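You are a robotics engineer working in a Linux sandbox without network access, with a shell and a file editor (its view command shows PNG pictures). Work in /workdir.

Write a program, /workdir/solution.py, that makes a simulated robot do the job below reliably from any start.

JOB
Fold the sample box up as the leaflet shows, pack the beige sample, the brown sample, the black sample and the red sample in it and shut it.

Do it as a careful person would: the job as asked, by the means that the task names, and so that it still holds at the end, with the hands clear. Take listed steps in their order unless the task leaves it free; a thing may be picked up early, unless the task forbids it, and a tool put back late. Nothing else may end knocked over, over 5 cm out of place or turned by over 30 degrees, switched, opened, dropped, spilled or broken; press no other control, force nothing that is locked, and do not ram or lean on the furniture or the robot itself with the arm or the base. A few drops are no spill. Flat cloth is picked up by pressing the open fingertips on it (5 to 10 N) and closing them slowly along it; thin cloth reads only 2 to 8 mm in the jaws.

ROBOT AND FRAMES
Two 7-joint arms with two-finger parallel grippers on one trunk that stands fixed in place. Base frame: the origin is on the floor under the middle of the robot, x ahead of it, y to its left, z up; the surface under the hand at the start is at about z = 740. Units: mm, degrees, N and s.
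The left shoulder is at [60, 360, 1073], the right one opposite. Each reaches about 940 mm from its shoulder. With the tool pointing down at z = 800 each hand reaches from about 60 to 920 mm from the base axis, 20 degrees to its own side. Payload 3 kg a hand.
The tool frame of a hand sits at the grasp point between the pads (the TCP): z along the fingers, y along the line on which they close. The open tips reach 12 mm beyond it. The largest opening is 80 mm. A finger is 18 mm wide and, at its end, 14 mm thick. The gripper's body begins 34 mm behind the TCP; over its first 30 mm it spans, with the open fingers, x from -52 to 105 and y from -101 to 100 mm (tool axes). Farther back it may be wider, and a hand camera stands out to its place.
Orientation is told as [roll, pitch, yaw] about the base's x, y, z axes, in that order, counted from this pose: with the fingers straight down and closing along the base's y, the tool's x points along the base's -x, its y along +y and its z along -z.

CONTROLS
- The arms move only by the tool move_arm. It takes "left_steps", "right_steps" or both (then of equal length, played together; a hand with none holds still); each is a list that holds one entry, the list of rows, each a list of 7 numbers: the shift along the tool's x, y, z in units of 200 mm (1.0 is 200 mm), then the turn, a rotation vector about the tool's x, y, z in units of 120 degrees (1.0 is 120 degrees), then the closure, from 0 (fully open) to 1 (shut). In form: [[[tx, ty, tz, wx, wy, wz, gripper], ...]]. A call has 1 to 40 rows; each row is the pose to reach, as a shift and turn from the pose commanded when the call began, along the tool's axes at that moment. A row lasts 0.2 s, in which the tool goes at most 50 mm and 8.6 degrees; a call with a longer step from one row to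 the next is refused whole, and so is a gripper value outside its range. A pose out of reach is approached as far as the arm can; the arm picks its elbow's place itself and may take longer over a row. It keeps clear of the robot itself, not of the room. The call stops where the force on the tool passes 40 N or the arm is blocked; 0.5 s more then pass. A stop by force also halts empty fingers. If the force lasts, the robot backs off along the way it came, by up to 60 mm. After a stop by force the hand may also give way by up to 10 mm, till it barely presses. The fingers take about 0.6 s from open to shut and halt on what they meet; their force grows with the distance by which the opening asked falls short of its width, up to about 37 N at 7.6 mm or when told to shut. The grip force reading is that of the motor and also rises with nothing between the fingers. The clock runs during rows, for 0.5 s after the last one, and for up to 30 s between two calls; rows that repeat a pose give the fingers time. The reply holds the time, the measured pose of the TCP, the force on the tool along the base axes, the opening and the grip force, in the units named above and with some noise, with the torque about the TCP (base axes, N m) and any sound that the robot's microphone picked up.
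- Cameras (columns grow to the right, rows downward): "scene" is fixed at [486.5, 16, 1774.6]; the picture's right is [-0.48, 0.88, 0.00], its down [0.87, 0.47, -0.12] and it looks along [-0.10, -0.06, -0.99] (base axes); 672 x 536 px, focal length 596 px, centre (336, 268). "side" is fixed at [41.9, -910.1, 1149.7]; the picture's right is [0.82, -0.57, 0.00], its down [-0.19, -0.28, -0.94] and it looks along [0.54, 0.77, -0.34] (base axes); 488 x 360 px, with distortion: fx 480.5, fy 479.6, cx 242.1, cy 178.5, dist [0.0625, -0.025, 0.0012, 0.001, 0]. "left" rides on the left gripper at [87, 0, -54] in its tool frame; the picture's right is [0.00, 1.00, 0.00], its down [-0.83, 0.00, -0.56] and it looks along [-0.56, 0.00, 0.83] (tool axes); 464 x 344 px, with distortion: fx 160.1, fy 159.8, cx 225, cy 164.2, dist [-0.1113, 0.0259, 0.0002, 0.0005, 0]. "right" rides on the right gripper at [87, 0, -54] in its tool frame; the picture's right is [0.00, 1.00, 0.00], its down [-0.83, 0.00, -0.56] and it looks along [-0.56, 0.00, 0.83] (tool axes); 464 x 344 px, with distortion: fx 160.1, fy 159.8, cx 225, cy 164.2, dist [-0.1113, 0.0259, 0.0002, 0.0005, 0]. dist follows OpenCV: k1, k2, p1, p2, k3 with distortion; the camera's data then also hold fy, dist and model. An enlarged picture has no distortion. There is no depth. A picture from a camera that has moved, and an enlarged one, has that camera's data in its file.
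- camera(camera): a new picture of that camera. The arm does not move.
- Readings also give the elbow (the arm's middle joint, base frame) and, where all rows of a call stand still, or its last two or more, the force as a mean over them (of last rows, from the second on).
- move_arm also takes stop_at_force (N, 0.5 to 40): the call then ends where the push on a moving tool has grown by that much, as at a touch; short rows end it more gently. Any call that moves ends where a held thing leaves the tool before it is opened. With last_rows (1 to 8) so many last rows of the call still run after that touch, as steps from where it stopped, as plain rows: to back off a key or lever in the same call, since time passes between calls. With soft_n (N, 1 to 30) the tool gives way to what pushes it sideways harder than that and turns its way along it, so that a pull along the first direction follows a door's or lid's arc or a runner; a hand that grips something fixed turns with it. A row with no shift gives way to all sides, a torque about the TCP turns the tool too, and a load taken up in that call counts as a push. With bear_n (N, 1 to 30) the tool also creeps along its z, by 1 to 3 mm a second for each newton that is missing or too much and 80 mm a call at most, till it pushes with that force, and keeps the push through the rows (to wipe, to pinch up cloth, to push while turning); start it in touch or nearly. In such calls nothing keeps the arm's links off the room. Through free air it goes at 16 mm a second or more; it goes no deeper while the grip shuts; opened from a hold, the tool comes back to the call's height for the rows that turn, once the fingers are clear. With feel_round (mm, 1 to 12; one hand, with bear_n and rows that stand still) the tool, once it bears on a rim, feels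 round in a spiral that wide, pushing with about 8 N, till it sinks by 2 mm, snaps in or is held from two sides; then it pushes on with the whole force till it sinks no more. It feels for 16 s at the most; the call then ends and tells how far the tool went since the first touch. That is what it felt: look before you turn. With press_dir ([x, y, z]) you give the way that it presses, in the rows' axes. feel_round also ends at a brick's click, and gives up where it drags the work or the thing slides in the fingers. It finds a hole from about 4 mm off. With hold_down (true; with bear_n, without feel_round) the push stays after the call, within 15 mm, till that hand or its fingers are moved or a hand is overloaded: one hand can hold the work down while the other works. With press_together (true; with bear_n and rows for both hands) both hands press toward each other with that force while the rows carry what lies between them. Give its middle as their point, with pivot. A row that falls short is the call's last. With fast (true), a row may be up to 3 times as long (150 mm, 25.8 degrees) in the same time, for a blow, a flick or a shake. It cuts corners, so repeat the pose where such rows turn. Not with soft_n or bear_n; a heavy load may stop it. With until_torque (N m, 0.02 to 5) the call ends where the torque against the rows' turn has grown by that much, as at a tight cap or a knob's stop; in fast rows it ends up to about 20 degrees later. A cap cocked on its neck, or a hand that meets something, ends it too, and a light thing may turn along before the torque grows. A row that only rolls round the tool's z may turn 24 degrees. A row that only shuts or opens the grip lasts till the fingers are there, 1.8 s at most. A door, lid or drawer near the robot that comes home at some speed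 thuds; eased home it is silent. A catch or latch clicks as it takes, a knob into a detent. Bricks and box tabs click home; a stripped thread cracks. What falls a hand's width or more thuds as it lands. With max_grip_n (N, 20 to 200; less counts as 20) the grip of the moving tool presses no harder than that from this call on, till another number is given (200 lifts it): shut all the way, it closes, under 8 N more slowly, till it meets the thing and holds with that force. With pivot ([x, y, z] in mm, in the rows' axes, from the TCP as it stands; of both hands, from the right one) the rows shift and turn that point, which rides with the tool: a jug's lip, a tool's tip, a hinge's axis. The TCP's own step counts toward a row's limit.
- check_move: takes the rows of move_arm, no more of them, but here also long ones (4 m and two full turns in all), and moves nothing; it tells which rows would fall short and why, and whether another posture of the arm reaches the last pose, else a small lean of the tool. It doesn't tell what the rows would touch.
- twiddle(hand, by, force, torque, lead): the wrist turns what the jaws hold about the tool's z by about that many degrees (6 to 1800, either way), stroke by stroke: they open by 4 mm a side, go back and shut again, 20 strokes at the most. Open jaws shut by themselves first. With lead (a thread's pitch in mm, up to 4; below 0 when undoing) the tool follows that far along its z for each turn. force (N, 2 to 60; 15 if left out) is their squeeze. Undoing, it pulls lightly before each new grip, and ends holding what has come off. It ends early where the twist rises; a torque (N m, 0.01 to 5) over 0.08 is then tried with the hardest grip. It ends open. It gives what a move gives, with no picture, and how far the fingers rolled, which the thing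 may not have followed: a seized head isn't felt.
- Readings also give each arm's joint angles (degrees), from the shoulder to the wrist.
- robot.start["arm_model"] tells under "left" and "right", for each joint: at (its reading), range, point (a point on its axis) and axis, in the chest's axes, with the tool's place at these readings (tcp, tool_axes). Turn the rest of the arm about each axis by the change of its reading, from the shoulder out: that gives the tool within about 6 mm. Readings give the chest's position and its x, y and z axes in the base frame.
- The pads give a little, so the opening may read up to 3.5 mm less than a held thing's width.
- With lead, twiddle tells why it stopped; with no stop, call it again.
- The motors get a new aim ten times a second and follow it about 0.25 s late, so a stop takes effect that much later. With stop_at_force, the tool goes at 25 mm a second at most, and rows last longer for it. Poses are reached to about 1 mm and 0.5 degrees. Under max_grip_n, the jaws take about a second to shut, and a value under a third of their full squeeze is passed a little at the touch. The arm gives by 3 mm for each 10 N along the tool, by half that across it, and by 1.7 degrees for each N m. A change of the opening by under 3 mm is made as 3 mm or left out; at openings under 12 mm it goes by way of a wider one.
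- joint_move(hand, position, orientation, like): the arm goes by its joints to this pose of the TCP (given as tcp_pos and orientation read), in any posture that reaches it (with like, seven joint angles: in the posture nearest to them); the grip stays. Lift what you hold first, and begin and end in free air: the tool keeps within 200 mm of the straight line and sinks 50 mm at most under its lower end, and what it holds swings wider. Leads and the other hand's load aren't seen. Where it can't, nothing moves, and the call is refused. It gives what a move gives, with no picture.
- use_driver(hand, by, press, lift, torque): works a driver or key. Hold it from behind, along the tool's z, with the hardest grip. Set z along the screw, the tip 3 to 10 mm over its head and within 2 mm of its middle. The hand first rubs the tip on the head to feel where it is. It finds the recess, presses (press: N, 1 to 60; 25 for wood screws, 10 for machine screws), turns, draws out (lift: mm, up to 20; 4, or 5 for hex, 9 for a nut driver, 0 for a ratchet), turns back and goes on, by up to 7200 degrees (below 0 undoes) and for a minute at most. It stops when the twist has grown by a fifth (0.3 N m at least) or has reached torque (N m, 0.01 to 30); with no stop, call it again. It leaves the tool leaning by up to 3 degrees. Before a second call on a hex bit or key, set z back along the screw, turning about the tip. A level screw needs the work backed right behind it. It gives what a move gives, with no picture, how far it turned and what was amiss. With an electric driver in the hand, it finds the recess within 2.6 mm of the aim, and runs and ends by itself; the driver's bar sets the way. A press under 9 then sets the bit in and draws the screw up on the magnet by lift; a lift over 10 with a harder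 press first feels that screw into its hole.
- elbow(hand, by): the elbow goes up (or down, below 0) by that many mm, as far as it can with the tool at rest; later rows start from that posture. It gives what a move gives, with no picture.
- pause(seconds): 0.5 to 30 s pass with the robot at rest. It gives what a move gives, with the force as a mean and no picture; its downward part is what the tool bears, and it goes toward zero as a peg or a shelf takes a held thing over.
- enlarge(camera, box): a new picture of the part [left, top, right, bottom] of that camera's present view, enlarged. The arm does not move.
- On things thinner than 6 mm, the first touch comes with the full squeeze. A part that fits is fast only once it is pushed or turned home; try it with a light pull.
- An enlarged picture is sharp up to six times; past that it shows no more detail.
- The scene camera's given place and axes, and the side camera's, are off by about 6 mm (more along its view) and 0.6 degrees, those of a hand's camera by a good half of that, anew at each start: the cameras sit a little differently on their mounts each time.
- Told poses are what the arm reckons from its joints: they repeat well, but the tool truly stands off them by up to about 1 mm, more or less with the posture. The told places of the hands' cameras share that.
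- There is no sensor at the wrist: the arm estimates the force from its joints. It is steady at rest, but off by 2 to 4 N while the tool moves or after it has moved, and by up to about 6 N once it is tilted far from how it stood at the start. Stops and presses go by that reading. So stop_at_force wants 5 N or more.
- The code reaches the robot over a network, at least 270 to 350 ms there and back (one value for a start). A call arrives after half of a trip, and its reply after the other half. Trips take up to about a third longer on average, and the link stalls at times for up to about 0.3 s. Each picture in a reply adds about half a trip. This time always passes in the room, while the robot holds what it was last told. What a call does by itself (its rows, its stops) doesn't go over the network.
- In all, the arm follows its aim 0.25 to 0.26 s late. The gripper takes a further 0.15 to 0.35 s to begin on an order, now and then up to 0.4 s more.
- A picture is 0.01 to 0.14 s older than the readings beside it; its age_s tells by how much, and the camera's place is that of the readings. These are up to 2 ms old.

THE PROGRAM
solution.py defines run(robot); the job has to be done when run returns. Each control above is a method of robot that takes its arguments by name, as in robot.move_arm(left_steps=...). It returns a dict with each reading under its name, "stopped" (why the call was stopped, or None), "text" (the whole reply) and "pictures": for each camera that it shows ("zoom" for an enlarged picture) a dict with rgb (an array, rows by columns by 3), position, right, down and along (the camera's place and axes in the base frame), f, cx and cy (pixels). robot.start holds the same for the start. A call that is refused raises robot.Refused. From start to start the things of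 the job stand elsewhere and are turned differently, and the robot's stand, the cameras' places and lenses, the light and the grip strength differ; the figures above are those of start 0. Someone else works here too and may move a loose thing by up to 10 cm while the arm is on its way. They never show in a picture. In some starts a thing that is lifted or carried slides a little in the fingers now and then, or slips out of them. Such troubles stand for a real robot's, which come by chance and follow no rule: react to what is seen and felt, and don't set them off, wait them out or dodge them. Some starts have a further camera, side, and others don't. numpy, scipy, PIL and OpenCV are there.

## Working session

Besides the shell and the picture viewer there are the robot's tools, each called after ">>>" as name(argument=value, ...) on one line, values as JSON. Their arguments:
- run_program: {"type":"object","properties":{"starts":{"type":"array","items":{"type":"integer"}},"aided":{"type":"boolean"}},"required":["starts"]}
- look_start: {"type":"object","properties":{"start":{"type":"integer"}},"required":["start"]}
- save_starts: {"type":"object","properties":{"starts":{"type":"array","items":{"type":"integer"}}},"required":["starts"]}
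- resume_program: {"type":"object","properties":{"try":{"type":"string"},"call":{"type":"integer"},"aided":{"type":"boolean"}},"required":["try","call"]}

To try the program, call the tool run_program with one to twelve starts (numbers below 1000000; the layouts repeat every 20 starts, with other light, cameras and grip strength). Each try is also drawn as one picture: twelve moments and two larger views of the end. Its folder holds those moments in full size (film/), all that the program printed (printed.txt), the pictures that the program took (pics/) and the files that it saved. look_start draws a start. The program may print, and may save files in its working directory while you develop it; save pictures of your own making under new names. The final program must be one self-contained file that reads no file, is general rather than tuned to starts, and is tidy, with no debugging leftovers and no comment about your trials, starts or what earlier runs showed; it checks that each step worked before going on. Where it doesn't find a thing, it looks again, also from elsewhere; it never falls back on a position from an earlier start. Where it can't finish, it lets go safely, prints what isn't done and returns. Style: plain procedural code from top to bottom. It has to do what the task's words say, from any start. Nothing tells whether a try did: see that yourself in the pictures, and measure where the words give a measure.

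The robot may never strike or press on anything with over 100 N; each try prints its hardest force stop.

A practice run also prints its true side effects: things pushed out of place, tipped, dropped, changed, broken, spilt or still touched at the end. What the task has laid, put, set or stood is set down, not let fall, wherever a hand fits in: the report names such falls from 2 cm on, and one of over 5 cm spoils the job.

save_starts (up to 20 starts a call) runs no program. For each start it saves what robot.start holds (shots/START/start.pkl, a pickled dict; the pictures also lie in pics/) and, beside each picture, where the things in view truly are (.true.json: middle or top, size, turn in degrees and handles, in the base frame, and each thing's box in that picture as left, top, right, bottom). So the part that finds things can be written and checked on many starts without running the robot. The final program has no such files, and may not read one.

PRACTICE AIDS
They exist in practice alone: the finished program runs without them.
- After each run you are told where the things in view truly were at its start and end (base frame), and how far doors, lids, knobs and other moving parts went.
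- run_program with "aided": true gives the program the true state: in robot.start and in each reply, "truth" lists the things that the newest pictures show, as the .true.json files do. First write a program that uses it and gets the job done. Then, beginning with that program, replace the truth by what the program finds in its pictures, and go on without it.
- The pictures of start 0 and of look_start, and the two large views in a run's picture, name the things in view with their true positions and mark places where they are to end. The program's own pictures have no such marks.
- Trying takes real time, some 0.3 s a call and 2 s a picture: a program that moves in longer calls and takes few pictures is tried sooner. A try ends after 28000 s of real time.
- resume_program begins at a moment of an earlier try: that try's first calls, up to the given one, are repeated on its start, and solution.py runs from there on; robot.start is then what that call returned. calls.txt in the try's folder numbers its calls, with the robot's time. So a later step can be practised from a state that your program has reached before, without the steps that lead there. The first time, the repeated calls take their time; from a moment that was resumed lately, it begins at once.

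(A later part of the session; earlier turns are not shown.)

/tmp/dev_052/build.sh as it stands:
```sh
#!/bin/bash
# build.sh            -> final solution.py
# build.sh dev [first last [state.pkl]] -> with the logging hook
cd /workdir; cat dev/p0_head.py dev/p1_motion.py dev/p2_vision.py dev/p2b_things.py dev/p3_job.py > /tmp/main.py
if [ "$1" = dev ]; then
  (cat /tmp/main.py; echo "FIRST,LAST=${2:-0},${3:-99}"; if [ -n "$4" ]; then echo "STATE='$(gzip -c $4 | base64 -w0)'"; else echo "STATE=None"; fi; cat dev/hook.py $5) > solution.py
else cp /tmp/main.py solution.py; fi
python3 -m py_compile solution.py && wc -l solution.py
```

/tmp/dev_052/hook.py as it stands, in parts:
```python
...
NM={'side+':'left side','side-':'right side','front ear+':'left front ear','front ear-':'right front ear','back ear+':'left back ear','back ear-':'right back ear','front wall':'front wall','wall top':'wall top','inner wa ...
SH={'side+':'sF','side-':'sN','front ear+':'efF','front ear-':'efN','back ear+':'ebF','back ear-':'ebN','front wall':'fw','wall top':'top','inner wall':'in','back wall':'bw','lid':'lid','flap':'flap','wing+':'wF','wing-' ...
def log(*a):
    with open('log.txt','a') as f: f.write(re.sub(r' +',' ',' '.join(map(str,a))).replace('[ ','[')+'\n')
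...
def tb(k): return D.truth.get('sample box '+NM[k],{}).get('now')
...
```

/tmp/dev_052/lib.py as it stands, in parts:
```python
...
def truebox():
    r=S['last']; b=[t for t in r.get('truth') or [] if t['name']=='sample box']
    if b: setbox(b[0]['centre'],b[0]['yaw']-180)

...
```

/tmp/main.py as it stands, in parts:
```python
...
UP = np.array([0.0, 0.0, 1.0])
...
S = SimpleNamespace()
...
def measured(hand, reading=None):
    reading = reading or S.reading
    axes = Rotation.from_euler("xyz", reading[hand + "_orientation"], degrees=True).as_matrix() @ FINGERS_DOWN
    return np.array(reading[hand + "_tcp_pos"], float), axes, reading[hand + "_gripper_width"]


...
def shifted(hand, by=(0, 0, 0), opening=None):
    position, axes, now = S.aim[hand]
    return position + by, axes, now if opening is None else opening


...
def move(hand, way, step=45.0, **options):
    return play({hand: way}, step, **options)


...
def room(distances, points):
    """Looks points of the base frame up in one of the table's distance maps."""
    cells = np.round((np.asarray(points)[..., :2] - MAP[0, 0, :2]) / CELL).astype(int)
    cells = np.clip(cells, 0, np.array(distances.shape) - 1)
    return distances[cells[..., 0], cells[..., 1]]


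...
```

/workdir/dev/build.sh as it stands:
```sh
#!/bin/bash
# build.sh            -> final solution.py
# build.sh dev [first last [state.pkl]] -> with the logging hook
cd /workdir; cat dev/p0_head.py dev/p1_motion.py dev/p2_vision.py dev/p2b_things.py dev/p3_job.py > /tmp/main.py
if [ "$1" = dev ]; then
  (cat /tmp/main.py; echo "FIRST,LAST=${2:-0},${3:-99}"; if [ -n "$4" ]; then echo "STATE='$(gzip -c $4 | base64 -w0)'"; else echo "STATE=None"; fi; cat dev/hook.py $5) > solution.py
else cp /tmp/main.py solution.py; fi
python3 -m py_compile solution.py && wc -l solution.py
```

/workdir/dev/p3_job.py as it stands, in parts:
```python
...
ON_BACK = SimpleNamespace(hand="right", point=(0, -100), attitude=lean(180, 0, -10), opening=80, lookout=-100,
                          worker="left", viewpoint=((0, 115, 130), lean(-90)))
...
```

>>> run_program(starts=[1,2,4,5,7,13], aided=true)

```text
start 1: the program ran to its end; ended at 673 s after 324 calls; force stops 2, the hardest at 40 N; side effects: none; picture: runs/053_start1/film.png
truly, at the start (base frame, mm): sample box middle [358.0, -285.0, 741.0], turned -177.0 degrees; sample middle [443.0, -17.0, 749.0], turned -157.0 degrees; sample box inside top [359.0, -286.0, 743.0], turned -177.0 degrees; sample middle [361.0, 87.0, 749.0], turned -63.0 degrees; sample middle [345.0, 220.0, 749.0], turned 116.0 degrees; sample middle [609.0, 140.0, 749.0], turned 37.0 degrees; sample box left back ear middle [473.0, -384.0, 741.0], turned to 0.0 degrees (shut 90.0, open 0.0); sample box left side middle [469.0, -280.0, 741.0], turned to 0.0 degrees (shut 90.0, open 0.0); sample box left lid wing middle [468.0, -488.0, 741.0], turned to 0.0 degrees (shut 90.0, open 0.0); leaflet middle [734.0, -181.0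, 873.0], turned -90.0 degrees; sample box back wall middle [363.0, -390.0, 741.0], turned to -0.0 degrees (shut 90.0, open 0.0); sample box left front ear middle [463.0, -172.0, 741.0], turned to -0.0 degrees (shut 90.0, open 0.0); sample box lid middle [368.0, -490.0, 741.0], turned to 0.0 degrees (shut 90.0, open 0.0); sample box front wall middle [353.0, -180.0, 741.0], turned to -0.0 degrees (shut 90.0, open 0.0); sample box wall top middle [352.0, -153.0, 741.0], turned to -0.0 degrees (shut 90.0, open 0.0); sample box lid flap middle [373.0, -585.0, 741.0], turned to 0.0 degrees (shut 90.0, open 0.0)
truly, at the end (base frame, mm): sample box middle [403.0, -28.0, 741.0], turned 179.0 degrees; sample middle [752.0, 167.0, 749.0], turned -157.0 degrees; sample box inside top [403.0, -30.0, 743.0], turned 179.0 degrees; sample middle [563.0, 276.0, 749.0], turned -63.0 degrees; sample middle [451.0, 277.0, 749.0], turned 116.0 degrees; sample middle [642.0, 158.0, 749.0], turned 37.0 degrees; sample box lid flap middle [396.0, -329.0, 742.0], turned to 0.4 degrees (shut 90.0, open 0.0); sample box wall top middle [406.0, 83.0, 782.0], turned to 34.3 degrees (shut 90.0, open 0.0); sample box left lid wing middle [499.0, -239.0, 742.0], turned to 0.7 degrees (shut 90.0, open 0.0); sample box inner wall middle [405.0, 61.0, 794.0], turned to 72.4 degrees (shut 90.0, open 0.0); sample box front wall middle [406.0, 68.0, 760.0], turned to 51.9 degrees (shut 90.0, open 0.0); sample box left front ear middle [464.0, 52.0, 767.0], turned to 84.4 degrees (shut 90.0, open 0.0); sample box lid middle [399.0, -233.0, 742.0], turned to -0.0 degrees (shut 90.0, open 0.0); sample box right front ear middle [346.0, 54.0, 767.0], turned to 84.6 degrees (shut 90.0, open 0.0); sample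 box right lid wing middle [299.0, -234.0, 742.0], turned to 0.7 degrees (shut 90.0, open 0.0); sample box left side middle [492.0, -30.0, 765.0], turned to 85.8 degrees (shut 90.0, open 0.0)
truly, parts that move: sample box left back ear turns from 90 (shut) to 0 (open) degrees: 0 at the start, -23.3 to 154.4 on the way, 83 at the end; sample box left side turns from 90 (shut) to 0 (open) degrees: 0 at the start, 0 to 144.5 on the way, 85.8 at the end; sample box left lid wing turns from 90 (shut) to 0 (open) degrees: 0 at the start, 0 to 1.1 on the way, 0.7 at the end; sample box back wall turns from 90 (shut) to 0 (open) degrees: -0 at the start, -0 to 0.4 on the way, 0 at the end; sample box left front ear turns from 90 (shut) to 0 (open) degrees: -0 at the start, -23.4 to 155.9 on the way, 84.4 at the end; sample box lid turns from 90 (shut) to 0 (open) degrees: 0 at the start, -0.1 to 0 on the way, -0 at the end; sample box front wall turns from 90 (shut) to 0 (open) degrees: -0 at the start, -0 to 91.6 on the way, 51.9 at the end; sample box wall top turns from 90 (shut) to 0 (open) degrees: -0 at the start, -0.5 to 62.9 on the way, 34.3 at the end
lock the front wall: the tabs were not heard to click
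lock the front wall: the tabs were not heard to click
lock the front wall: the tabs were not heard to click
Stopped: could not lock the front wall.  Not done: locking the front wall, folding the wings and the flap, raising the back wall, packing the samples, shutting the lid.

start 2: the program ran to its end; ended at 651 s after 315 calls; force stops 0; side effects: none; picture: runs/053_start2/film.png
truly, at the start (base frame, mm): sample box middle [542.0, -235.0, 741.0], turned 179.0 degrees; sample middle [728.0, 211.0, 749.0], turned 142.0 degrees; sample box inside top [542.0, -236.0, 743.0], turned 179.0 degrees; sample middle [499.0, 140.0, 749.0], turned -111.0 degrees; sample middle [535.0, 24.0, 749.0], turned 73.0 degrees; sample middle [801.0, 21.0, 749.0], turned -41.0 degrees; sample box back wall middle [540.0, -340.0, 741.0], turned to -0.0 degrees (shut 90.0, open 0.0); sample box left side middle [652.0, -237.0, 741.0], turned to 0.0 degrees (shut 90.0, open 0.0); sample box left back ear middle [650.0, -341.0, 741.0], turned to 0.0 degrees (shut 90.0, open 0.0); sample box front wall middle [544.0, -129.0, 741.0], turned to -0.0 degrees (shut 90.0, open 0.0); sample box lid middle [538.0, -440.0, 741.0], turned to 0.0 degrees (shut 90.0, open 0.0); sample box right side middle [432.0, -233.0, 741.0], turned to -0.0 degrees (shut 90.0, open 0.0); sample box left lid wing middle [638.0, -445.0, 741.0], turned to 0.0 degrees (shut 90.0, open 0.0); sample box right back ear middle [430.0, -337.0, 741.0], turned to 0.0 degrees (shut 90.0, open 0.0); sample box left front ear middle [654.0, -129.0, 741.0], turned to -0.0 degrees (shut 90.0, open 0.0); sample box wall top middle [545.0, -102.0, 741.0], turned to -0.0 degrees (shut 90.0, open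 0.0)
truly, at the end (base frame, mm): sample box middle [566.0, -31.0, 741.0], turned 177.0 degrees; sample middle [729.0, 281.0, 749.0], turned 142.0 degrees; sample box inside top [566.0, -32.0, 743.0], turned 177.0 degrees; sample middle [498.0, 280.0, 749.0], turned -111.0 degrees; sample middle [610.0, 279.0, 749.0], turned 73.0 degrees; sample middle [779.0, 171.0, 749.0], turned -40.0 degrees; sample box lid flap middle [549.0, -331.0, 742.0], turned to 0.4 degrees (shut 90.0, open 0.0); sample box wall top middle [572.0, 80.0, 782.0], turned to 37.4 degrees (shut 90.0, open 0.0); sample box inner wall middle [571.0, 58.0, 793.0], turned to 71.7 degrees (shut 90.0, open 0.0); sample box lid middle [554.0, -236.0, 741.0], turned to 0.0 degrees (shut 90.0, open 0.0); sample box front wall middle [571.0, 66.0, 760.0], turned to 51.8 degrees (shut 90.0, open 0.0); sample box left lid wing middle [654.0, -244.0, 742.0], turned to 0.7 degrees (shut 90.0, open 0.0); sample box right front ear middle [511.0, 54.0, 768.0], turned to 83.3 degrees (shut 90.0, open 0.0); sample box right lid wing middle [454.0, -233.0, 742.0], turned to 0.6 degrees (shut 90.0, open 0.0); sample box left front ear middle [631.0, 48.0, 768.0], turned to 82.6 degrees (shut 90.0, open 0.0); sample box back wall middle [560.0, -136.0, 741.0], turned to -0.0 degrees (shut 90.0, open 0.0)
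truly, parts that move: sample box back wall turns from 90 (shut) to 0 (open) degrees: -0 at the start, -0 to 0.6 on the way, -0 at the end; sample box left side turns from 90 (shut) to 0 (open) degrees: 0 at the start, 0 to 141.3 on the way, 83.9 at the end; sample box left back ear turns from 90 (shut) to 0 (open) degrees: 0 at the start, -14.3 to 152.8 on the way, 82.6 at the end; sample box front wall turns from 90 (shut) to 0 (open) degrees: -0 at the start, -0 to 91.5 on the way, 51.8 at the end; sample box lid turns from 90 (shut) to 0 (open) degrees: 0 at the start, -0.1 to 0 on the way, 0 at the end; sample box right side turns from 90 (shut) to 0 (open) degrees: -0 at the start, -0 to 142.7 on the way, 84.8 at the end; sample box left lid wing turns from 90 (shut) to 0 (open) degrees: 0 at the start, 0 to 1 on the way, 0.7 at the end; sample box right back ear turns from 90 (shut) to 0 (open) degrees: 0 at the start, -18.3 to 152.7 on the way, 82.4 at the end
lock the front wall: the tabs were not heard to click
lock the front wall: the tabs were not heard to click
lock the front wall: the tabs were not heard to click
Stopped: could not lock the front wall.  Not done: locking the front wall, folding the wings and the flap, raising the back wall, packing the samples, shutting the lid.

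start 4: the program ran to its end; ended at 1179 s after 549 calls; force stops 0; side effects: none; picture: runs/053_start4/film.png
truly, at the start (base frame, mm): sample box middle [608.0, -133.0, 741.0], turned -169.0 degrees; sample middle [411.0, 203.0, 749.0], turned -64.0 degrees; sample box inside top [608.0, -135.0, 743.0], turned -169.0 degrees; sample middle [406.0, -32.0, 749.0], turned 37.0 degrees; sample middle [525.0, 257.0, 749.0], turned 22.0 degrees; sample middle [546.0, 141.0, 749.0], turned 45.0 degrees; leaflet middle [855.0, -166.0, 873.0], turned -81.0 degrees; sample box left side middle [716.0, -113.0, 741.0], turned to 0.0 degrees (shut 90.0, open 0.0); sample box back wall middle [627.0, -237.0, 741.0], turned to -0.0 degrees (shut 90.0, open 0.0); sample box left back ear middle [735.0, -216.0, 741.0], turned to 0.0 degrees (shut 90.0, open 0.0); sample box front wall middle [588.0, -30.0, 741.0], turned to -0.0 degrees (shut 90.0, open 0.0); sample box left front ear middle [696.0, -7.0, 741.0], turned to -0.0 degrees (shut 90.0, open 0.0); sample box right side middle [500.0, -154.0, 741.0], turned to 0.0 degrees (shut 90.0, open 0.0); sample box wall top middle [583.0, -4.0, 741.0], turned to -0.0 degrees (shut 90.0, open 0.0); sample box right back ear middle [519.0, -257.0, 741.0], turned to 0.0 degrees (shut 90.0, open 0.0); sample box inner wall middle [578.0, 22.0, 741.0], turned to 0.0 degrees (shut 90.0, open 0.0)
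truly, at the end (base frame, mm): sample box middle [527.0, -11.0, 741.0], turned -179.0 degrees; sample middle [475.0, -2.0, 752.0], turned -90.0 degrees; sample box inside top [527.0, -12.0, 743.0], turned -179.0 degrees; sample middle [525.0, -3.0, 752.0], turned 87.0 degrees; sample middle [571.0, 3.0, 752.0], turned 87.0 degrees; sample middle [530.0, -61.0, 752.0], turned 0.0 degrees; sample box wall top middle [526.0, 68.0, 789.0], turned to 81.8 degrees (shut 90.0, open 0.0); sample box front wall middle [526.0, 71.0, 765.0], turned to 89.4 degrees (shut 90.0, open 0.0); sample box lid flap middle [526.0, 59.0, 773.0], turned to 87.8 degrees (shut 90.0, open 0.0); sample box inner wall middle [526.0, 64.0, 766.0], turned to 97.2 degrees (shut 90.0, open 0.0); sample box left front ear middle [583.0, 69.0, 765.0], turned to 89.6 degrees (shut 90.0, open 0.0); sample box right front ear middle [468.0, 67.0, 765.0], turned to 89.6 degrees (shut 90.0, open 0.0); sample box lid middle [527.0, -18.0, 790.0], turned to 91.6 degrees (shut 90.0, open 0.0); sample box left lid wing middle [609.0, -13.0, 772.0], turned to 89.2 degrees (shut 90.0, open 0.0); sample box right lid wing middle [446.0, -16.0, 772.0], turned to 92.8 degrees (shut 90.0, open 0.0); sample box left side middle [614.0, -9.0, 765.0], turned to 89.4 degrees (shut 90.0, open 0.0)
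truly, parts that move: sample box left side turns from 90 (shut) to 0 (open) degrees: 0 at the start, 0 to 140.5 on the way, 89.4 at the end; sample box back wall turns from 90 (shut) to 0 (open) degrees: -0 at the start, -0.2 to 90.6 on the way, 87.2 at the end; sample box left back ear turns from 90 (shut) to 0 (open) degrees: 0 at the start, -12.6 to 152.2 on the way, 89.4 at the end; sample box front wall turns from 90 (shut) to 0 (open) degrees: -0 at the start, -0 to 91.3 on the way, 89.4 at the end; sample box left front ear turns from 90 (shut) to 0 (open) degrees: -0 at the start, -12.6 to 152.5 on the way, 89.6 at the end; sample box right side turns from 90 (shut) to 0 (open) degrees: 0 at the start, 0 to 144.9 on the way, 89.4 at the end; sample box wall top turns from 90 (shut) to 0 (open) degrees: -0 at the start, -0.5 to 97.4 on the way, 81.8 at the end; sample box right back ear turns from 90 (shut) to 0 (open) degrees: 0 at the start, -24.4 to 148.5 on the way, 89.4 at the end
pack the black sample: the sample finds no room in the box
pack the black sample: the sample finds no room in the box
pack the red sample: the box was not seen clearly
pack the red sample: the box was not seen clearly
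pack the red sample: the box was not seen clearly
The box is folded, packed and shut.

start 5: the program ran to its end; ended at 629 s after 320 calls; force stops 2, the hardest at 40 N; side effects: none; picture: runs/053_start5/film.png
truly, at the start (base frame, mm): sample box middle [388.0, -197.0, 741.0], turned 174.0 degrees; sample middle [542.0, 206.0, 749.0], turned 38.0 degrees; sample box inside top [388.0, -199.0, 743.0], turned 174.0 degrees; sample middle [336.0, 262.0, 749.0], turned 175.0 degrees; sample middle [448.0, 137.0, 749.0], turned 74.0 degrees; sample middle [356.0, 118.0, 749.0], turned -160.0 degrees; leaflet middle [706.0, -84.0, 873.0], turned -83.0 degrees; sample box left side middle [498.0, -209.0, 741.0], turned to 0.0 degrees (shut 90.0, open 0.0); sample box left back ear middle [486.0, -313.0, 741.0], turned to 0.0 degrees (shut 90.0, open 0.0); sample box left front ear middle [509.0, -102.0, 741.0], turned to -0.0 degrees (shut 90.0, open 0.0); sample box left lid wing middle [465.0, -415.0, 741.0], turned to 0.0 degrees (shut 90.0, open 0.0); sample box back wall middle [377.0, -302.0, 741.0], turned to -0.0 degrees (shut 90.0, open 0.0); sample box front wall middle [400.0, -93.0, 741.0], turned to -0.0 degrees (shut 90.0, open 0.0); sample box wall top middle [403.0, -66.0, 741.0], turned to -0.0 degrees (shut 90.0, open 0.0); sample box inner wall middle [405.0, -40.0, 741.0], turned to 0.0 degrees (shut 90.0, open 0.0); sample box lid middle [366.0, -401.0, 741.0], turned to 0.0 degrees (shut 90.0, open 0.0)
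truly, at the end (base frame, mm): sample box middle [369.0, -8.0, 741.0], turned 179.0 degrees; sample middle [599.0, 252.0, 749.0], turned 38.0 degrees; sample box inside top [369.0, -10.0, 743.0], turned 179.0 degrees; sample middle [448.0, 300.0, 749.0], turned 175.0 degrees; sample middle [547.0, 351.0, 749.0], turned 75.0 degrees; sample middle [660.0, 351.0, 749.0], turned -160.0 degrees; sample box lid flap middle [366.0, -309.0, 742.0], turned to 0.4 degrees (shut 90.0, open 0.0); sample box left front ear middle [428.0, 69.0, 766.0], turned to 89.6 degrees (shut 90.0, open 0.0); sample box left lid wing middle [467.0, -218.0, 742.0], turned to 0.7 degrees (shut 90.0, open 0.0); sample box wall top middle [370.0, 70.0, 789.0], turned to 83.8 degrees (shut 90.0, open 0.0); sample box front wall middle [370.0, 74.0, 765.0], turned to 89.4 degrees (shut 90.0, open 0.0); sample box inner wall middle [370.0, 66.0, 766.0], turned to 95.2 degrees (shut 90.0, open 0.0); sample box lid middle [367.0, -213.0, 741.0], turned to 0.0 degrees (shut 90.0, open 0.0); sample box right front ear middle [313.0, 71.0, 766.0], turned to 89.6 degrees (shut 90.0, open 0.0); sample box left side middle [456.0, -9.0, 765.0], turned to 88.9 degrees (shut 90.0, open 0.0); sample box right lid wing middle [267.0, -215.0, 742.0], turned to 0.8 degrees (shut 90.0, open 0.0)
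truly, parts that move: sample box left side turns from 90 (shut) to 0 (open) degrees: 0 at the start, 0 to 144.6 on the way, 88.9 at the end; sample box left back ear turns from 90 (shut) to 0 (open) degrees: 0 at the start, -23.5 to 151.8 on the way, 81.8 at the end; sample box left front ear turns from 90 (shut) to 0 (open) degrees: -0 at the start, -23.5 to 153.2 on the way, 89.6 at the end; sample box left lid wing turns from 90 (shut) to 0 (open) degrees: 0 at the start, 0 to 1 on the way, 0.7 at the end; sample box back wall turns from 90 (shut) to 0 (open) degrees: -0 at the start, -0.1 to 0.1 on the way, -0 at the end; sample box front wall turns from 90 (shut) to 0 (open) degrees: -0 at the start, -0 to 91.3 on the way, 89.4 at the end; sample box wall top turns from 90 (shut) to 0 (open) degrees: -0 at the start, -0.4 to 97.2 on the way, 83.8 at the end; sample box inner wall turns from 90 (shut) to 0 (open) degrees: 0 at the start, 0 to 108.8 on the way, 95.2 at the end
fold the near wing: the finger missed the panel
fold the near wing: the finger missed the panel
fold the near wing: the finger missed the panel
Stopped: could not fold the near wing.  Not done: folding the wings and the flap, raising the back wall, packing the samples, shutting the lid.

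start 7: the program ran to its end; ended at 836 s after 390 calls; force stops 3, the hardest at 40 N; side effects: none; picture: runs/053_start7/film.png
truly, at the start (base frame, mm): sample box middle [410.0, -145.0, 741.0], turned 168.0 degrees; sample middle [483.0, 99.0, 749.0], turned -15.0 degrees; sample box inside top [410.0, -147.0, 743.0], turned 168.0 degrees; sample middle [392.0, 235.0, 749.0], turned -33.0 degrees; sample middle [588.0, 62.0, 749.0], turned -95.0 degrees; sample middle [612.0, 271.0, 749.0], turned -58.0 degrees; sample box left side middle [518.0, -169.0, 741.0], turned to 0.0 degrees (shut 90.0, open 0.0); sample box left back ear middle [495.0, -271.0, 741.0], turned to 0.0 degrees (shut 90.0, open 0.0); sample box back wall middle [388.0, -248.0, 741.0], turned to -0.0 degrees (shut 90.0, open 0.0); sample box left front ear middle [541.0, -64.0, 741.0], turned to -0.0 degrees (shut 90.0, open 0.0); sample box front wall middle [433.0, -42.0, 741.0], turned to -0.0 degrees (shut 90.0, open 0.0); sample box left lid wing middle [463.0, -370.0, 741.0], turned to 0.0 degrees (shut 90.0, open 0.0); sample box wall top middle [439.0, -16.0, 741.0], turned to -0.0 degrees (shut 90.0, open 0.0); sample box lid middle [366.0, -346.0, 741.0], turned to 0.0 degrees (shut 90.0, open 0.0); sample box right side middle [303.0, -121.0, 741.0], turned to 0.0 degrees (shut 90.0, open 0.0); sample box inner wall middle [444.0, 10.0, 741.0], turned to 0.0 degrees (shut 90.0, open 0.0)
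truly, at the end (base frame, mm): sample box middle [438.0, -11.0, 741.0], turned 174.0 degrees; sample middle [389.0, 0.0, 752.0], turned 84.0 degrees; sample box inside top [438.0, -12.0, 743.0], turned 174.0 degrees; sample middle [439.0, -3.0, 752.0], turned 83.0 degrees; sample middle [489.0, -9.0, 752.0], turned -96.0 degrees; sample middle [432.0, -62.0, 752.0], turned 172.0 degrees; sample box wall top middle [446.0, 67.0, 789.0], turned to 76.1 degrees (shut 90.0, open 0.0); sample box front wall middle [447.0, 71.0, 765.0], turned to 89.6 degrees (shut 90.0, open 0.0); sample box lid flap middle [445.0, 59.0, 773.0], turned to 88.0 degrees (shut 90.0, open 0.0); sample box inner wall middle [446.0, 64.0, 767.0], turned to 102.8 degrees (shut 90.0, open 0.0); sample box left front ear middle [503.0, 61.0, 765.0], turned to 89.6 degrees (shut 90.0, open 0.0); sample box right front ear middle [389.0, 73.0, 765.0], turned to 89.6 degrees (shut 90.0, open 0.0); sample box lid middle [438.0, -18.0, 790.0], turned to 91.4 degrees (shut 90.0, open 0.0); sample box left lid wing middle [519.0, -23.0, 772.0], turned to 90.2 degrees (shut 90.0, open 0.0); sample box right lid wing middle [356.0, -6.0, 772.0], turned to 90.2 degrees (shut 90.0, open 0.0); sample box left side middle [525.0, -20.0, 765.0], turned to 89.4 degrees (shut 90.0, open 0.0)
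truly, parts that move: sample box left side turns from 90 (shut) to 0 (open) degrees: 0 at the start, 0 to 143.6 on the way, 89.4 at the end; sample box left back ear turns from 90 (shut) to 0 (open) degrees: 0 at the start, -20.8 to 155.1 on the way, 89.4 at the end; sample box back wall turns from 90 (shut) to 0 (open) degrees: -0 at the start, -0.2 to 90.6 on the way, 87.2 at the end; sample box left front ear turns from 90 (shut) to 0 (open) degrees: -0 at the start, -20.9 to 152.4 on the way, 89.6 at the end; sample box front wall turns from 90 (shut) to 0 (open) degrees: -0 at the start, -0 to 91.4 on the way, 89.6 at the end; sample box left lid wing turns from 90 (shut) to 0 (open) degrees: 0 at the start, 0 to 153.2 on the way, 90.2 at the end; sample box wall top turns from 90 (shut) to 0 (open) degrees: -0 at the start, -0.4 to 80.3 on the way, 76.1 at the end; sample box lid turns from 90 (shut) to 0 (open) degrees: 0 at the start, -0.8 to 92.1 on the way, 91.4 at the end
slide the blank to its place: the box was not seen clearly
The box is folded, packed and shut.

start 13: the program ran to its end; ended at 825 s after 385 calls; force stops 2, the hardest at 40 N; side effects: none; picture: runs/053_start13/film.png
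truly, at the start (base frame, mm): sample box middle [531.0, -254.0, 741.0], turned -177.0 degrees; sample middle [401.0, 0.0, 749.0], turned 82.0 degrees; sample box inside top [532.0, -256.0, 743.0], turned -177.0 degrees; sample middle [296.0, -169.0, 749.0], turned -83.0 degrees; sample middle [512.0, 185.0, 749.0], turned 21.0 degrees; sample middle [522.0, 97.0, 749.0], turned 40.0 degrees; sample box right side middle [421.0, -259.0, 741.0], turned to 0.0 degrees (shut 90.0, open 0.0); sample box right front ear middle [417.0, -152.0, 741.0], turned to -0.0 degrees (shut 90.0, open 0.0); sample box right back ear middle [426.0, -363.0, 741.0], turned to 0.0 degrees (shut 90.0, open 0.0); sample box front wall middle [527.0, -149.0, 741.0], turned to -0.0 degrees (shut 90.0, open 0.0); sample box back wall middle [536.0, -359.0, 741.0], turned to -0.0 degrees (shut 90.0, open 0.0); sample box wall top middle [525.0, -122.0, 741.0], turned to -0.0 degrees (shut 90.0, open 0.0); sample box inner wall middle [524.0, -95.0, 741.0], turned to 0.0 degrees (shut 90.0, open 0.0); sample box left side middle [642.0, -249.0, 741.0], turned to 0.0 degrees (shut 90.0, open 0.0); sample box left front ear middle [636.0, -142.0, 741.0], turned to -0.0 degrees (shut 90.0, open 0.0); sample box right lid wing middle [441.0, -467.0, 741.0], turned to 0.0 degrees (shut 90.0, open 0.0)
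truly, at the end (base frame, mm): sample box middle [446.0, -13.0, 741.0], turned 179.0 degrees; sample middle [395.0, -4.0, 752.0], turned 90.0 degrees; sample box inside top [446.0, -15.0, 743.0], turned 179.0 degrees; sample middle [445.0, -2.0, 752.0], turned -91.0 degrees; sample middle [496.0, -4.0, 752.0], turned 89.0 degrees; sample middle [445.0, -60.0, 752.0], turned 0.0 degrees; sample box wall top middle [446.0, 66.0, 789.0], turned to 81.1 degrees (shut 90.0, open 0.0); sample box front wall middle [446.0, 69.0, 765.0], turned to 89.5 degrees (shut 90.0, open 0.0); sample box lid flap middle [446.0, 57.0, 773.0], turned to 88.0 degrees (shut 90.0, open 0.0); sample box left front ear middle [504.0, 65.0, 765.0], turned to 89.6 degrees (shut 90.0, open 0.0); sample box inner wall middle [446.0, 62.0, 766.0], turned to 97.9 degrees (shut 90.0, open 0.0); sample box right front ear middle [389.0, 66.0, 765.0], turned to 89.6 degrees (shut 90.0, open 0.0); sample box lid middle [446.0, -20.0, 790.0], turned to 91.4 degrees (shut 90.0, open 0.0); sample box left lid wing middle [527.0, -17.0, 772.0], turned to 91.4 degrees (shut 90.0, open 0.0); sample box left side middle [532.0, -14.0, 765.0], turned to 89.4 degrees (shut 90.0, open 0.0); sample box right lid wing middle [364.0, -16.0, 772.0], turned to 92.3 degrees (shut 90.0, open 0.0)
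truly, parts that move: sample box right side turns from 90 (shut) to 0 (open) degrees: 0 at the start, 0 to 144.6 on the way, 89.4 at the end; sample box right front ear turns from 90 (shut) to 0 (open) degrees: -0 at the start, -23.7 to 153 on the way, 89.6 at the end; sample box right back ear turns from 90 (shut) to 0 (open) degrees: 0 at the start, -23.7 to 152.6 on the way, 89.4 at the end; sample box front wall turns from 90 (shut) to 0 (open) degrees: -0 at the start, -0 to 91.4 on the way, 89.5 at the end; sample box back wall turns from 90 (shut) to 0 (open) degrees: -0 at the start, -0.2 to 90.6 on the way, 87.2 at the end; sample box wall top turns from 90 (shut) to 0 (open) degrees: -0 at the start, -0.4 to 97.4 on the way, 81.1 at the end; sample box inner wall turns from 90 (shut) to 0 (open) degrees: 0 at the start, 0 to 109.6 on the way, 97.9 at the end; sample box left side turns from 90 (shut) to 0 (open) degrees: 0 at the start, 0 to 144.9 on the way, 89.4 at the end
The box is folded, packed and shut.
```

```bash
cd /workdir
for s in 1 2 7 13; do echo "=== $s"; awk '/==== stage 3/,/==== stage 4/' runs/053_start$s/log.txt | grep -E "press_tabs|lock_front|genexpr" | sed -n '6,19p' | cut -c1-150 | sed 's/press_tabs_home/pth/' ; done
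```

```text
=== 1
[202] <genexpr>:207 428.4 L[54. 66.5 17.1] F[4 -1 5] w32.6 rF[1 -3 28] | efF=89 efN=89 fw=88 in=97 box[1.5 -0.4 -1.1] 
[203] <genexpr>:207 430.1 L[51.8 67.8 10. ] F[2 -3 3] w29.8 rF[1 -2 28] | in=104 box[1.5 -0.4 -1.1] 
[204] pth:1092 433.2 L[52.5 76.6 9. ] F[3 3 0] w8.7 rF[1 -3 29] | sF=88 fw=91 top=58 in=121 box[1.8 -0.7 -1.3] 
[205] pth:1094 434.9 L[52.5 76.6 9. ] F[3 3 0] w8.7 rF[1 -3 28] | box[1.8 -0.7 -1.3] 
[206] pth:1098 436.3 L[52.5 78.3 8.8] F[5 3 8] w8.8 rF[1 -3 28] | box[1.8 0.9 -1.3] 
[207] pth:1099 438.6 L[52.2 78.5 8.6] F[2 0 -1] w9.2 rF[1 -3 28] | 
[208] pth:1100 440.7 L[52.8 77.8 7.7] F[-1 7 19] w10.2 rF[1 -3 28] | in=120 
[209] pth:1103 442.4 L[51.9 77. 8.9] F[2 0 0] w16.2 rF[1 -3 29] | top=56 in=116 
[210] pth:1092 445.3 L[51.9 78.3 9.1] F[0 10 -1] w8.8 rF[1 -3 28] | top=58 in=121 box[1.5 0.9 -1.2] 
[211] pth:1094 446.9 L[51.9 78.3 9.1] F[1 10 -1] w8.8 rF[1 -3 28] | box[1.5 0.9 -1.2] 
[212] pth:1098 448.4 L[52. 78.3 9.1] F[-1 12 6] w8.8 rF[1 -3 28] | box[1.5 1. -1.2] 
[213] pth:1099 451.1 L[51.7 78.6 8.7] F[0 3 -1] w8.7 rF[1 -3 28] | 
[214] pth:1100 453.4 L[51.8 78.4 8.6] F[-5 13 20] w8.8 rF[1 -3 28] | 
[215] pth:1103 455.1 L[51.8 75.1 9.1] F[1 4 0] w16.3 rF[1 -3 28] | top=53 in=117 
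=== 2
[197] <genexpr>:207 408.5 L[52. 65.6 17.3] F[1 -3 5] w34.6 rF[1 -2 29] | efF=89 efN=89 in=86 box[5.9 -2. -2.6] 
[198] <genexpr>:207 410.7 L[52.1 68.4 10.4] F[-2 -3 4] w29.1 rF[1 -2 29] | in=96 box[5.9 -1.8 -2.4] 
[199] pth:1092 413.7 L[51.1 75.6 9.1] F[-3 -2 1] w8.8 rF[0 -2 29] | sF=88 top=66 in=114 box[5.4 -1.3 -2.3] 
[200] pth:1094 415.4 L[51.1 75.6 9.1] F[-3 -2 1] w8.8 rF[0 -2 29] | box[5.4 -1.3 -2.3] 
[201] pth:1098 416.8 L[51.1 78.3 9.1] F[-9 2 8] w9.1 rF[1 -2 29] | box[5.4 1.4 -2.3] 
[202] pth:1099 420.0 L[50.8 78.2 9.4] F[-2 -2 2] w10.4 rF[1 -2 29] | top=62 in=116 box[5.4 1.4 -2.3] 
[203] pth:1100 422.3 L[52.7 78.2 7.8] F[-5 0 13] w9.9 rF[1 -1 29] | top=65 box[5.4 1.4 -2.3] 
[204] pth:1103 424.0 L[52.5 78. 8.8] F[-1 -2 0] w16.1 rF[0 -1 29] | top=62 in=112 box[5.4 1.4 -2.3] 
[205] pth:1092 426.9 L[52.4 78.4 9.4] F[-3 5 1] w9.1 rF[1 -1 29] | in=118 box[5.4 1.4 -2.3] 
[206] pth:1094 428.5 L[52.4 78.4 9.4] F[-3 5 1] w9.1 rF[1 -1 29] | box[5.4 1.4 -2.3] 
[207] pth:1098 430.0 L[52.4 78.3 9.2] F[-4 6 6] w9.1 rF[1 -1 28] | box[5.4 1.3 -2.3] 
[208] pth:1099 432.4 L[52.6 78.4 9.4] F[-2 -1 3] w9.6 rF[1 -1 29] | top=60 box[5. 1.4 -2. ] 
[209] pth:1100 434.6 L[53.4 78.4 7.9] F[-4 4 15] w9.9 rF[1 -1 28] | box[5. 1.4 -2. ] 
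[210] pth:1103 436.3 L[52.2 75.6 8.8] F[-1 -1 0] w16.1 rF[1 -1 29] | in=112 box[5. 1.4 -2. ] 
=== 7
[204] <genexpr>:207 417.0 L[52.3 65.4 17.2] F[1 -3 4] w34.7 rF[1 0 28] | sF=87 efF=89 efN=89 top=68 in=79 box[4.1 -1.3 -1. ] 
[205] <genexpr>:207 419.1 L[52.3 68.2 10.4] F[-2 -4 0] w29.6 rF[1 0 28] | top=70 in=87 box[4.1 -1.1 -0.9] 
[206] pth:1092 422.2 L[52.4 76.2 10. ] F[-3 0 1] w9.0 rF[2 0 28] | in=109 box[4.1 -1.1 -0.9] 
[207] pth:1094 423.9 L[52.4 76.2 10. ] F[-3 0 1] w9.0 rF[1 0 28] | box[4.1 -1.1 -0.9] 
[208] pth:1098 425.3 L[52.4 78.4 10. ] F[-4 0 10] w9.0 rF[2 0 28] | box[4.1 1. -0.9] 
[209] pth:1099 427.6 L[52.4 78.3 9.7] F[-4 -3 2] w9.8 rF[1 0 28] | top=67 in=112 box[4.1 1. -0.9] 
[210] pth:1100 429.8 L[53.1 77.7 6.4] F[-6 2 18] w10.5 rF[2 0 28] | top=80 in=99 box[4.1 1. -0.9] 
[211] pth:1103 431.5 L[51.8 77.5 8.3] F[-3 -1 1] w15.6 rF[1 0 28] | sF=89 box[4.1 1. -0.9] heard: click, click
[212] pth:1092 434.3 L[51.9 78.1 9. ] F[-1 4 1] w9.4 rF[1 0 28] | box[4.1 1. -0.9] 
[213] pth:1094 435.9 L[51.9 78.1 9. ] F[-1 4 1] w9.4 rF[1 0 28] | box[4.1 1. -0.9] 
[214] pth:1098 437.4 L[52. 78.3 8.9] F[-3 8 11] w9.4 rF[1 0 28] | fw=90 box[4.1 1.2 -0.9] 
[215] pth:1099 439.6 L[52.1 78.2 9.1] F[-1 2 2] w9.8 rF[1 0 29] | in=101 box[4.1 1.2 -0.9] 
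[216] pth:1100 441.9 L[52.9 77.9 6.7] F[-4 6 15] w10.1 rF[2 0 28] | top=78 box[4.1 1.2 -0.9] 
[217] lock_front_wall:1119 443.9 L[52.2 76.8 6.9] F[-2 -2 1] w33.9 rF[1 0 28] | box[4.1 1.2 -0.9] 
=== 13
[202] <genexpr>:207 417.0 L[53.5 66. 17.5] F[4 0 5] w33.9 rF[-1 -2 28] | efF=90 efN=90 top=97 in=46 
[203] <genexpr>:207 418.7 L[52.7 68.2 11.1] F[1 -1 4] w30.4 rF[-1 -2 29] | in=55 
[204] pth:1092 421.7 L[52.5 77.3 12.6] F[0 5 12] w9.0 rF[-1 -2 28] | top=70 in=110 
[205] pth:1094 423.4 L[52.5 77.3 12.6] F[0 5 11] w9.0 rF[-1 -2 28] | 
[206] pth:1098 424.9 L[52.5 78.2 12.5] F[-1 7 20] w9.0 rF[-1 -2 28] | 
[207] pth:1099 427.1 L[53. 78.1 12.6] F[3 -1 0] w10.1 rF[-1 -2 29] | 
[208] pth:1100 429.8 L[52.9 77.9 5.7] F[0 7 24] w10.1 rF[-1 -2 28] | top=80 in=99 heard: click, click
[209] lock_front_wall:1119 431.9 L[52.6 77.5 5.8] F[4 3 10] w34.3 rF[-1 -2 28] | 
[210] lock_front_wall:1120 433.1 L[51.7 76.9 71.9] F[2 0 1] w34.3 rF[-1 -3 28] | 
```

```bash
cd /workdir && cat dev/e5.py | head -20; cat > dev/e6.py <<'E'
def full(tag=''):
    for c in ('scene','left','right'): S.robot.camera(camera=c)
    log(tag,' '.join(f'{SH[k]}={tb(k):.1f}' for k in NM if k[0] in 'sfwi' and k not in('flap','wing+','wing-') and tb(k) is not None))
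def exp():
    S.box=truebox(); S.holds={'right':ON_BACK}
    S.aim['left']=(*measured('left')[:2],0); S.aim['right']=(*measured('right')[:2],80)
    full('start')
    for c,b in (('scene',None),):
        pass
    move('left',shifted('left',opening=9),rest=3,may_stop=True); full('loose')
    move('left',shifted('left',-6*UP),2,may_stop=True)
    move('left',shifted('left'),rest=10,may_stop=True,bear_n=30); full('bear30')
    for k in range(2):
        for o in (20,9):
            move('left',shifted('left',opening=o),rest=2,may_stop=True); full(f'open {o}')
            move('left',shifted('left'),rest=6,may_stop=True,bear_n=30); full('bear30')
        if S.clicks>=2: break
STEPS=[('x',exp)]
def withdraw_both(): pass
E
dev/build.sh dev 3 3 runs/053_start1/state3.pkl dev/e6.py; sed -n '203,207p' runs/053_start1/calls.txt | cut -c1-150
```

```text
def main(robot):
    init(robot); setbox([0,0],0); D=[]
    def snap(h,tag):
        r=robot.camera(camera=h); note(r); D.append((tag,h,r['pictures'][h],meas(S['last'],h),S['last'][h+'_gripper_width'],r.get('truth')))
    for x,t in ((620,0),(470,20)):
        go(left=P([x,200,335],O(0,0,t),80),right=P([x,-200,335],O(0,0,t),80),mm=48,hold=2)
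        for h in ('left','right'): snap(h,'survey')
    ss=[]
    for d in D:
        for s in d[5]:
            if s['name']=='sample' and all(np.linalg.norm(np.array(s['centre'])-q['centre'])>5 for q in ss): ss.append(s)
    go(right=P([480,-420,300],O(0),80),mm=48)
    for s in ss:
        c=s['centre']
        if not 380<np.hypot(c[0]-60,c[1]-360)<700: continue
        a=(s['yaw']+135)%180-135
        go(left=PW(c[0],c[1],110,a,80),mm=48,hold=2); snap('left','hover110')
        go(left=PW(c[0],c[1],35,a,80),mm=48,hold=2); snap('left','hover35'); go(left=up('left',110))
    pickle.dump(D,open('data.pkl','wb'))
1465 solution.py
203 430.1 s move_arm
204 433.2 s move_arm
205 434.9 s move_arm
206 436.3 s move_arm
207 438.6 s move_arm
```

>>> resume_program(try="053_start1", call=205, aided=true)

```text
start 1: the program ran to its end; ended at 474 s after 47 calls; force stops 5, the hardest at 41 N; side effects: sample box is still touched; sample box front is still touched; sample box roll is still touched; sample box inner is still touched; sample box back is still touched; picture: runs/054_start1/film.png
truly, at the start (base frame, mm): sample box middle [358.0, -285.0, 741.0], turned -177.0 degrees; sample middle [443.0, -17.0, 749.0], turned -157.0 degrees; sample box inside top [359.0, -286.0, 743.0], turned -177.0 degrees; sample middle [361.0, 87.0, 749.0], turned -63.0 degrees; sample middle [345.0, 220.0, 749.0], turned 116.0 degrees; sample middle [609.0, 140.0, 749.0], turned 37.0 degrees; sample box left back ear middle [473.0, -384.0, 741.0], turned to 0.0 degrees (shut 90.0, open 0.0); sample box left side middle [469.0, -280.0, 741.0], turned to 0.0 degrees (shut 90.0, open 0.0); sample box left lid wing middle [468.0, -488.0, 741.0], turned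 to 0.0 degrees (shut 90.0, open 0.0); leaflet middle [734.0, -181.0, 873.0], turned -90.0 degrees; sample box back wall middle [363.0, -390.0, 741.0], turned to -0.0 degrees (shut 90.0, open 0.0); sample box left front ear middle [463.0, -172.0, 741.0], turned to -0.0 degrees (shut 90.0, open 0.0); sample box lid middle [368.0, -490.0, 741.0], turned to 0.0 degrees (shut 90.0, open 0.0); sample box front wall middle [353.0, -180.0, 741.0], turned to -0.0 degrees (shut 90.0, open 0.0); sample box wall top middle [352.0, -153.0, 741.0], turned to -0.0 degrees (shut 90.0, open 0.0); sample box lid flap middle [373.0, -585.0, 741.0], turned to 0.0 degrees (shut 90.0, open 0.0)
truly, at the end (base frame, mm): sample box middle [391.0, -89.0, 741.0], turned -177.0 degrees; sample middle [751.0, 168.0, 749.0], turned -157.0 degrees; sample box inside top [391.0, -90.0, 743.0], turned -177.0 degrees; sample middle [564.0, 276.0, 749.0], turned -63.0 degrees; sample middle [452.0, 278.0, 749.0], turned 116.0 degrees; sample middle [642.0, 158.0, 749.0], turned 37.0 degrees; sample box left front ear middle [496.0, 24.0, 742.0], turned to 0.0 degrees (shut 90.0, open 0.0); sample box wall top middle [385.0, 44.0, 741.0], turned to -0.0 degrees (shut 90.0, open 0.0); sample box back wall middle [396.0, -194.0, 741.0], turned to 0.1 degrees (shut 90.0, open 0.0); sample box inner wall middle [384.0, 70.0, 741.0], turned to 0.2 degrees (shut 90.0, open 0.0); sample box front wall middle [386.0, 17.0, 741.0], turned to -0.1 degrees (shut 90.0, open 0.0); sample box left side middle [501.0, -84.0, 742.0], turned to 0.3 degrees (shut 90.0, open 0.0); sample box left back ear middle [505.0, -188.0, 742.0], turned to 0.1 degrees (shut 90.0, open 0.0); sample box right side middle [281.0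, -93.0, 742.0], turned to 0.1 degrees (shut 90.0, open 0.0); sample box right back ear middle [286.0, -198.0, 742.0], turned to 0.3 degrees (shut 90.0, open 0.0); sample box lid middle [400.0, -294.0, 742.0], turned to -0.1 degrees (shut 90.0, open 0.0)
truly, parts that move: sample box left back ear turns from 90 (shut) to 0 (open) degrees: 0 at the start, 0 to 0.1 on the way, 0.1 at the end; sample box left side turns from 90 (shut) to 0 (open) degrees: 0 at the start, 0 to 0.3 on the way, 0.3 at the end; sample box left lid wing turns from 90 (shut) to 0 (open) degrees: 0 at the start, 0 to 0.8 on the way, 0.7 at the end; sample box back wall turns from 90 (shut) to 0 (open) degrees: -0 at the start, -0 to 0.1 on the way, 0.1 at the end; sample box left front ear turns from 90 (shut) to 0 (open) degrees: -0 at the start, -0 to 0.1 on the way, 0 at the end; sample box lid turns from 90 (shut) to 0 (open) degrees: 0 at the start, -0.1 to 0 on the way, -0.1 at the end; sample box front wall turns from 90 (shut) to 0 (open) degrees: -0 at the start, -0.1 to 0.3 on the way, -0.1 at the end; sample box wall top turns from 90 (shut) to 0 (open) degrees: -0 at the start, -0 to 0.9 on the way, -0 at the end
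The box is folded, packed and shut.
```

```bash
cd /workdir; cat runs/054*/log.txt | cut -c1-170
```

```text
start sF=0.3 sN=0.1 efF=0.0 fw=-0.0 top=0.8 in=-0.0
[4] exp:1456 430.4 L[68.8 139.4 9.4] F[0 0 3] w10.0 rF[-1 2 26] | 
loose sF=0.3 sN=0.1 efF=0.0 fw=-0.0 top=0.8 in=-0.0
[8] exp:1457 433.5 L[68.9 139.5 3.7] F[0 1 4] w10.0 rF[-1 2 26] | 
[9] exp:1458 436.6 L[68.9 139.5 3.2] F[-3 6 29] w10.0 rF[0 -2 29] | 
bear30 sF=0.3 sN=0.1 efF=0.0 fw=-0.1 top=0.0 in=0.1
[13] exp:1461 441.7 L[68.7 139.7 4. ] F[0 2 0] w20.1 rF[-1 -3 30] | 
open 20 sF=0.3 sN=0.1 efF=0.0 fw=-0.0 top=-0.0 in=0.0
[17] exp:1462 445.6 L[68.8 139.7 3.2] F[-5 11 31] w20.1 rF[0 -2 29] | 
bear30 sF=0.3 sN=0.1 efF=0.0 fw=-0.1 top=0.1 in=0.0
[21] exp:1461 448.3 L[69.8 138.6 3.9] F[0 3 2] w13.9 rF[-1 -1 4] | | 1 (left hand): passed its limit at 41 N 
[22] press_down:254 449.9 R[10.5 -34.4 3.3] F[-1 -5 30] w80.1 | 
open 9 sF=0.3 sN=0.1 efF=0.0 fw=-0.0 top=0.1 in=-0.0
[26] exp:1462 454.4 L[69.7 138.5 3.1] F[-2 10 30] w10.5 rF[0 -5 29] | 
bear30 sF=0.3 sN=0.1 efF=0.0 fw=-0.1 top=0.1 in=0.0
[30] exp:1461 457.3 L[69.9 138.2 3.6] F[2 2 0] w19.6 rF[0 -1 5] | | 1 (left hand): passed its limit at 40 N 
[31] press_down:254 459.0 R[11.1 -34.8 3.3] F[0 -5 28] w79.9 | 
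open 20 sF=0.3 sN=0.1 efF=0.0 fw=-0.0 top=-0.0 in=0.0
[35] exp:1462 463.1 L[70.1 138. 3. ] F[0 7 29] w19.4 rF[0 -5 27] | 
bear30 sF=0.3 sN=0.1 efF=0.0 fw=-0.1 top=0.1 in=0.0
[39] exp:1461 466.0 L[71.2 137.9 3.8] F[2 1 -1] w17.3 rF[-1 -1 5] | | 1 (left hand): passed its limit at 40 N 
[40] press_down:254 467.8 R[10.9 -34.9 3.3] F[-2 -4 27] w80.1 | 
open 9 sF=0.3 sN=0.1 efF=0.0 fw=-0.0 top=0.0 in=-0.0
[44] exp:1462 471.9 L[70.2 137.6 3.1] F[-4 9 29] w8.8 rF[-1 -4 27] | 
bear30 sF=0.3 sN=0.1 efF=0.0 fw=-0.1 top=-0.0 in=0.2
PRINT The box is folded, packed and shut.
```

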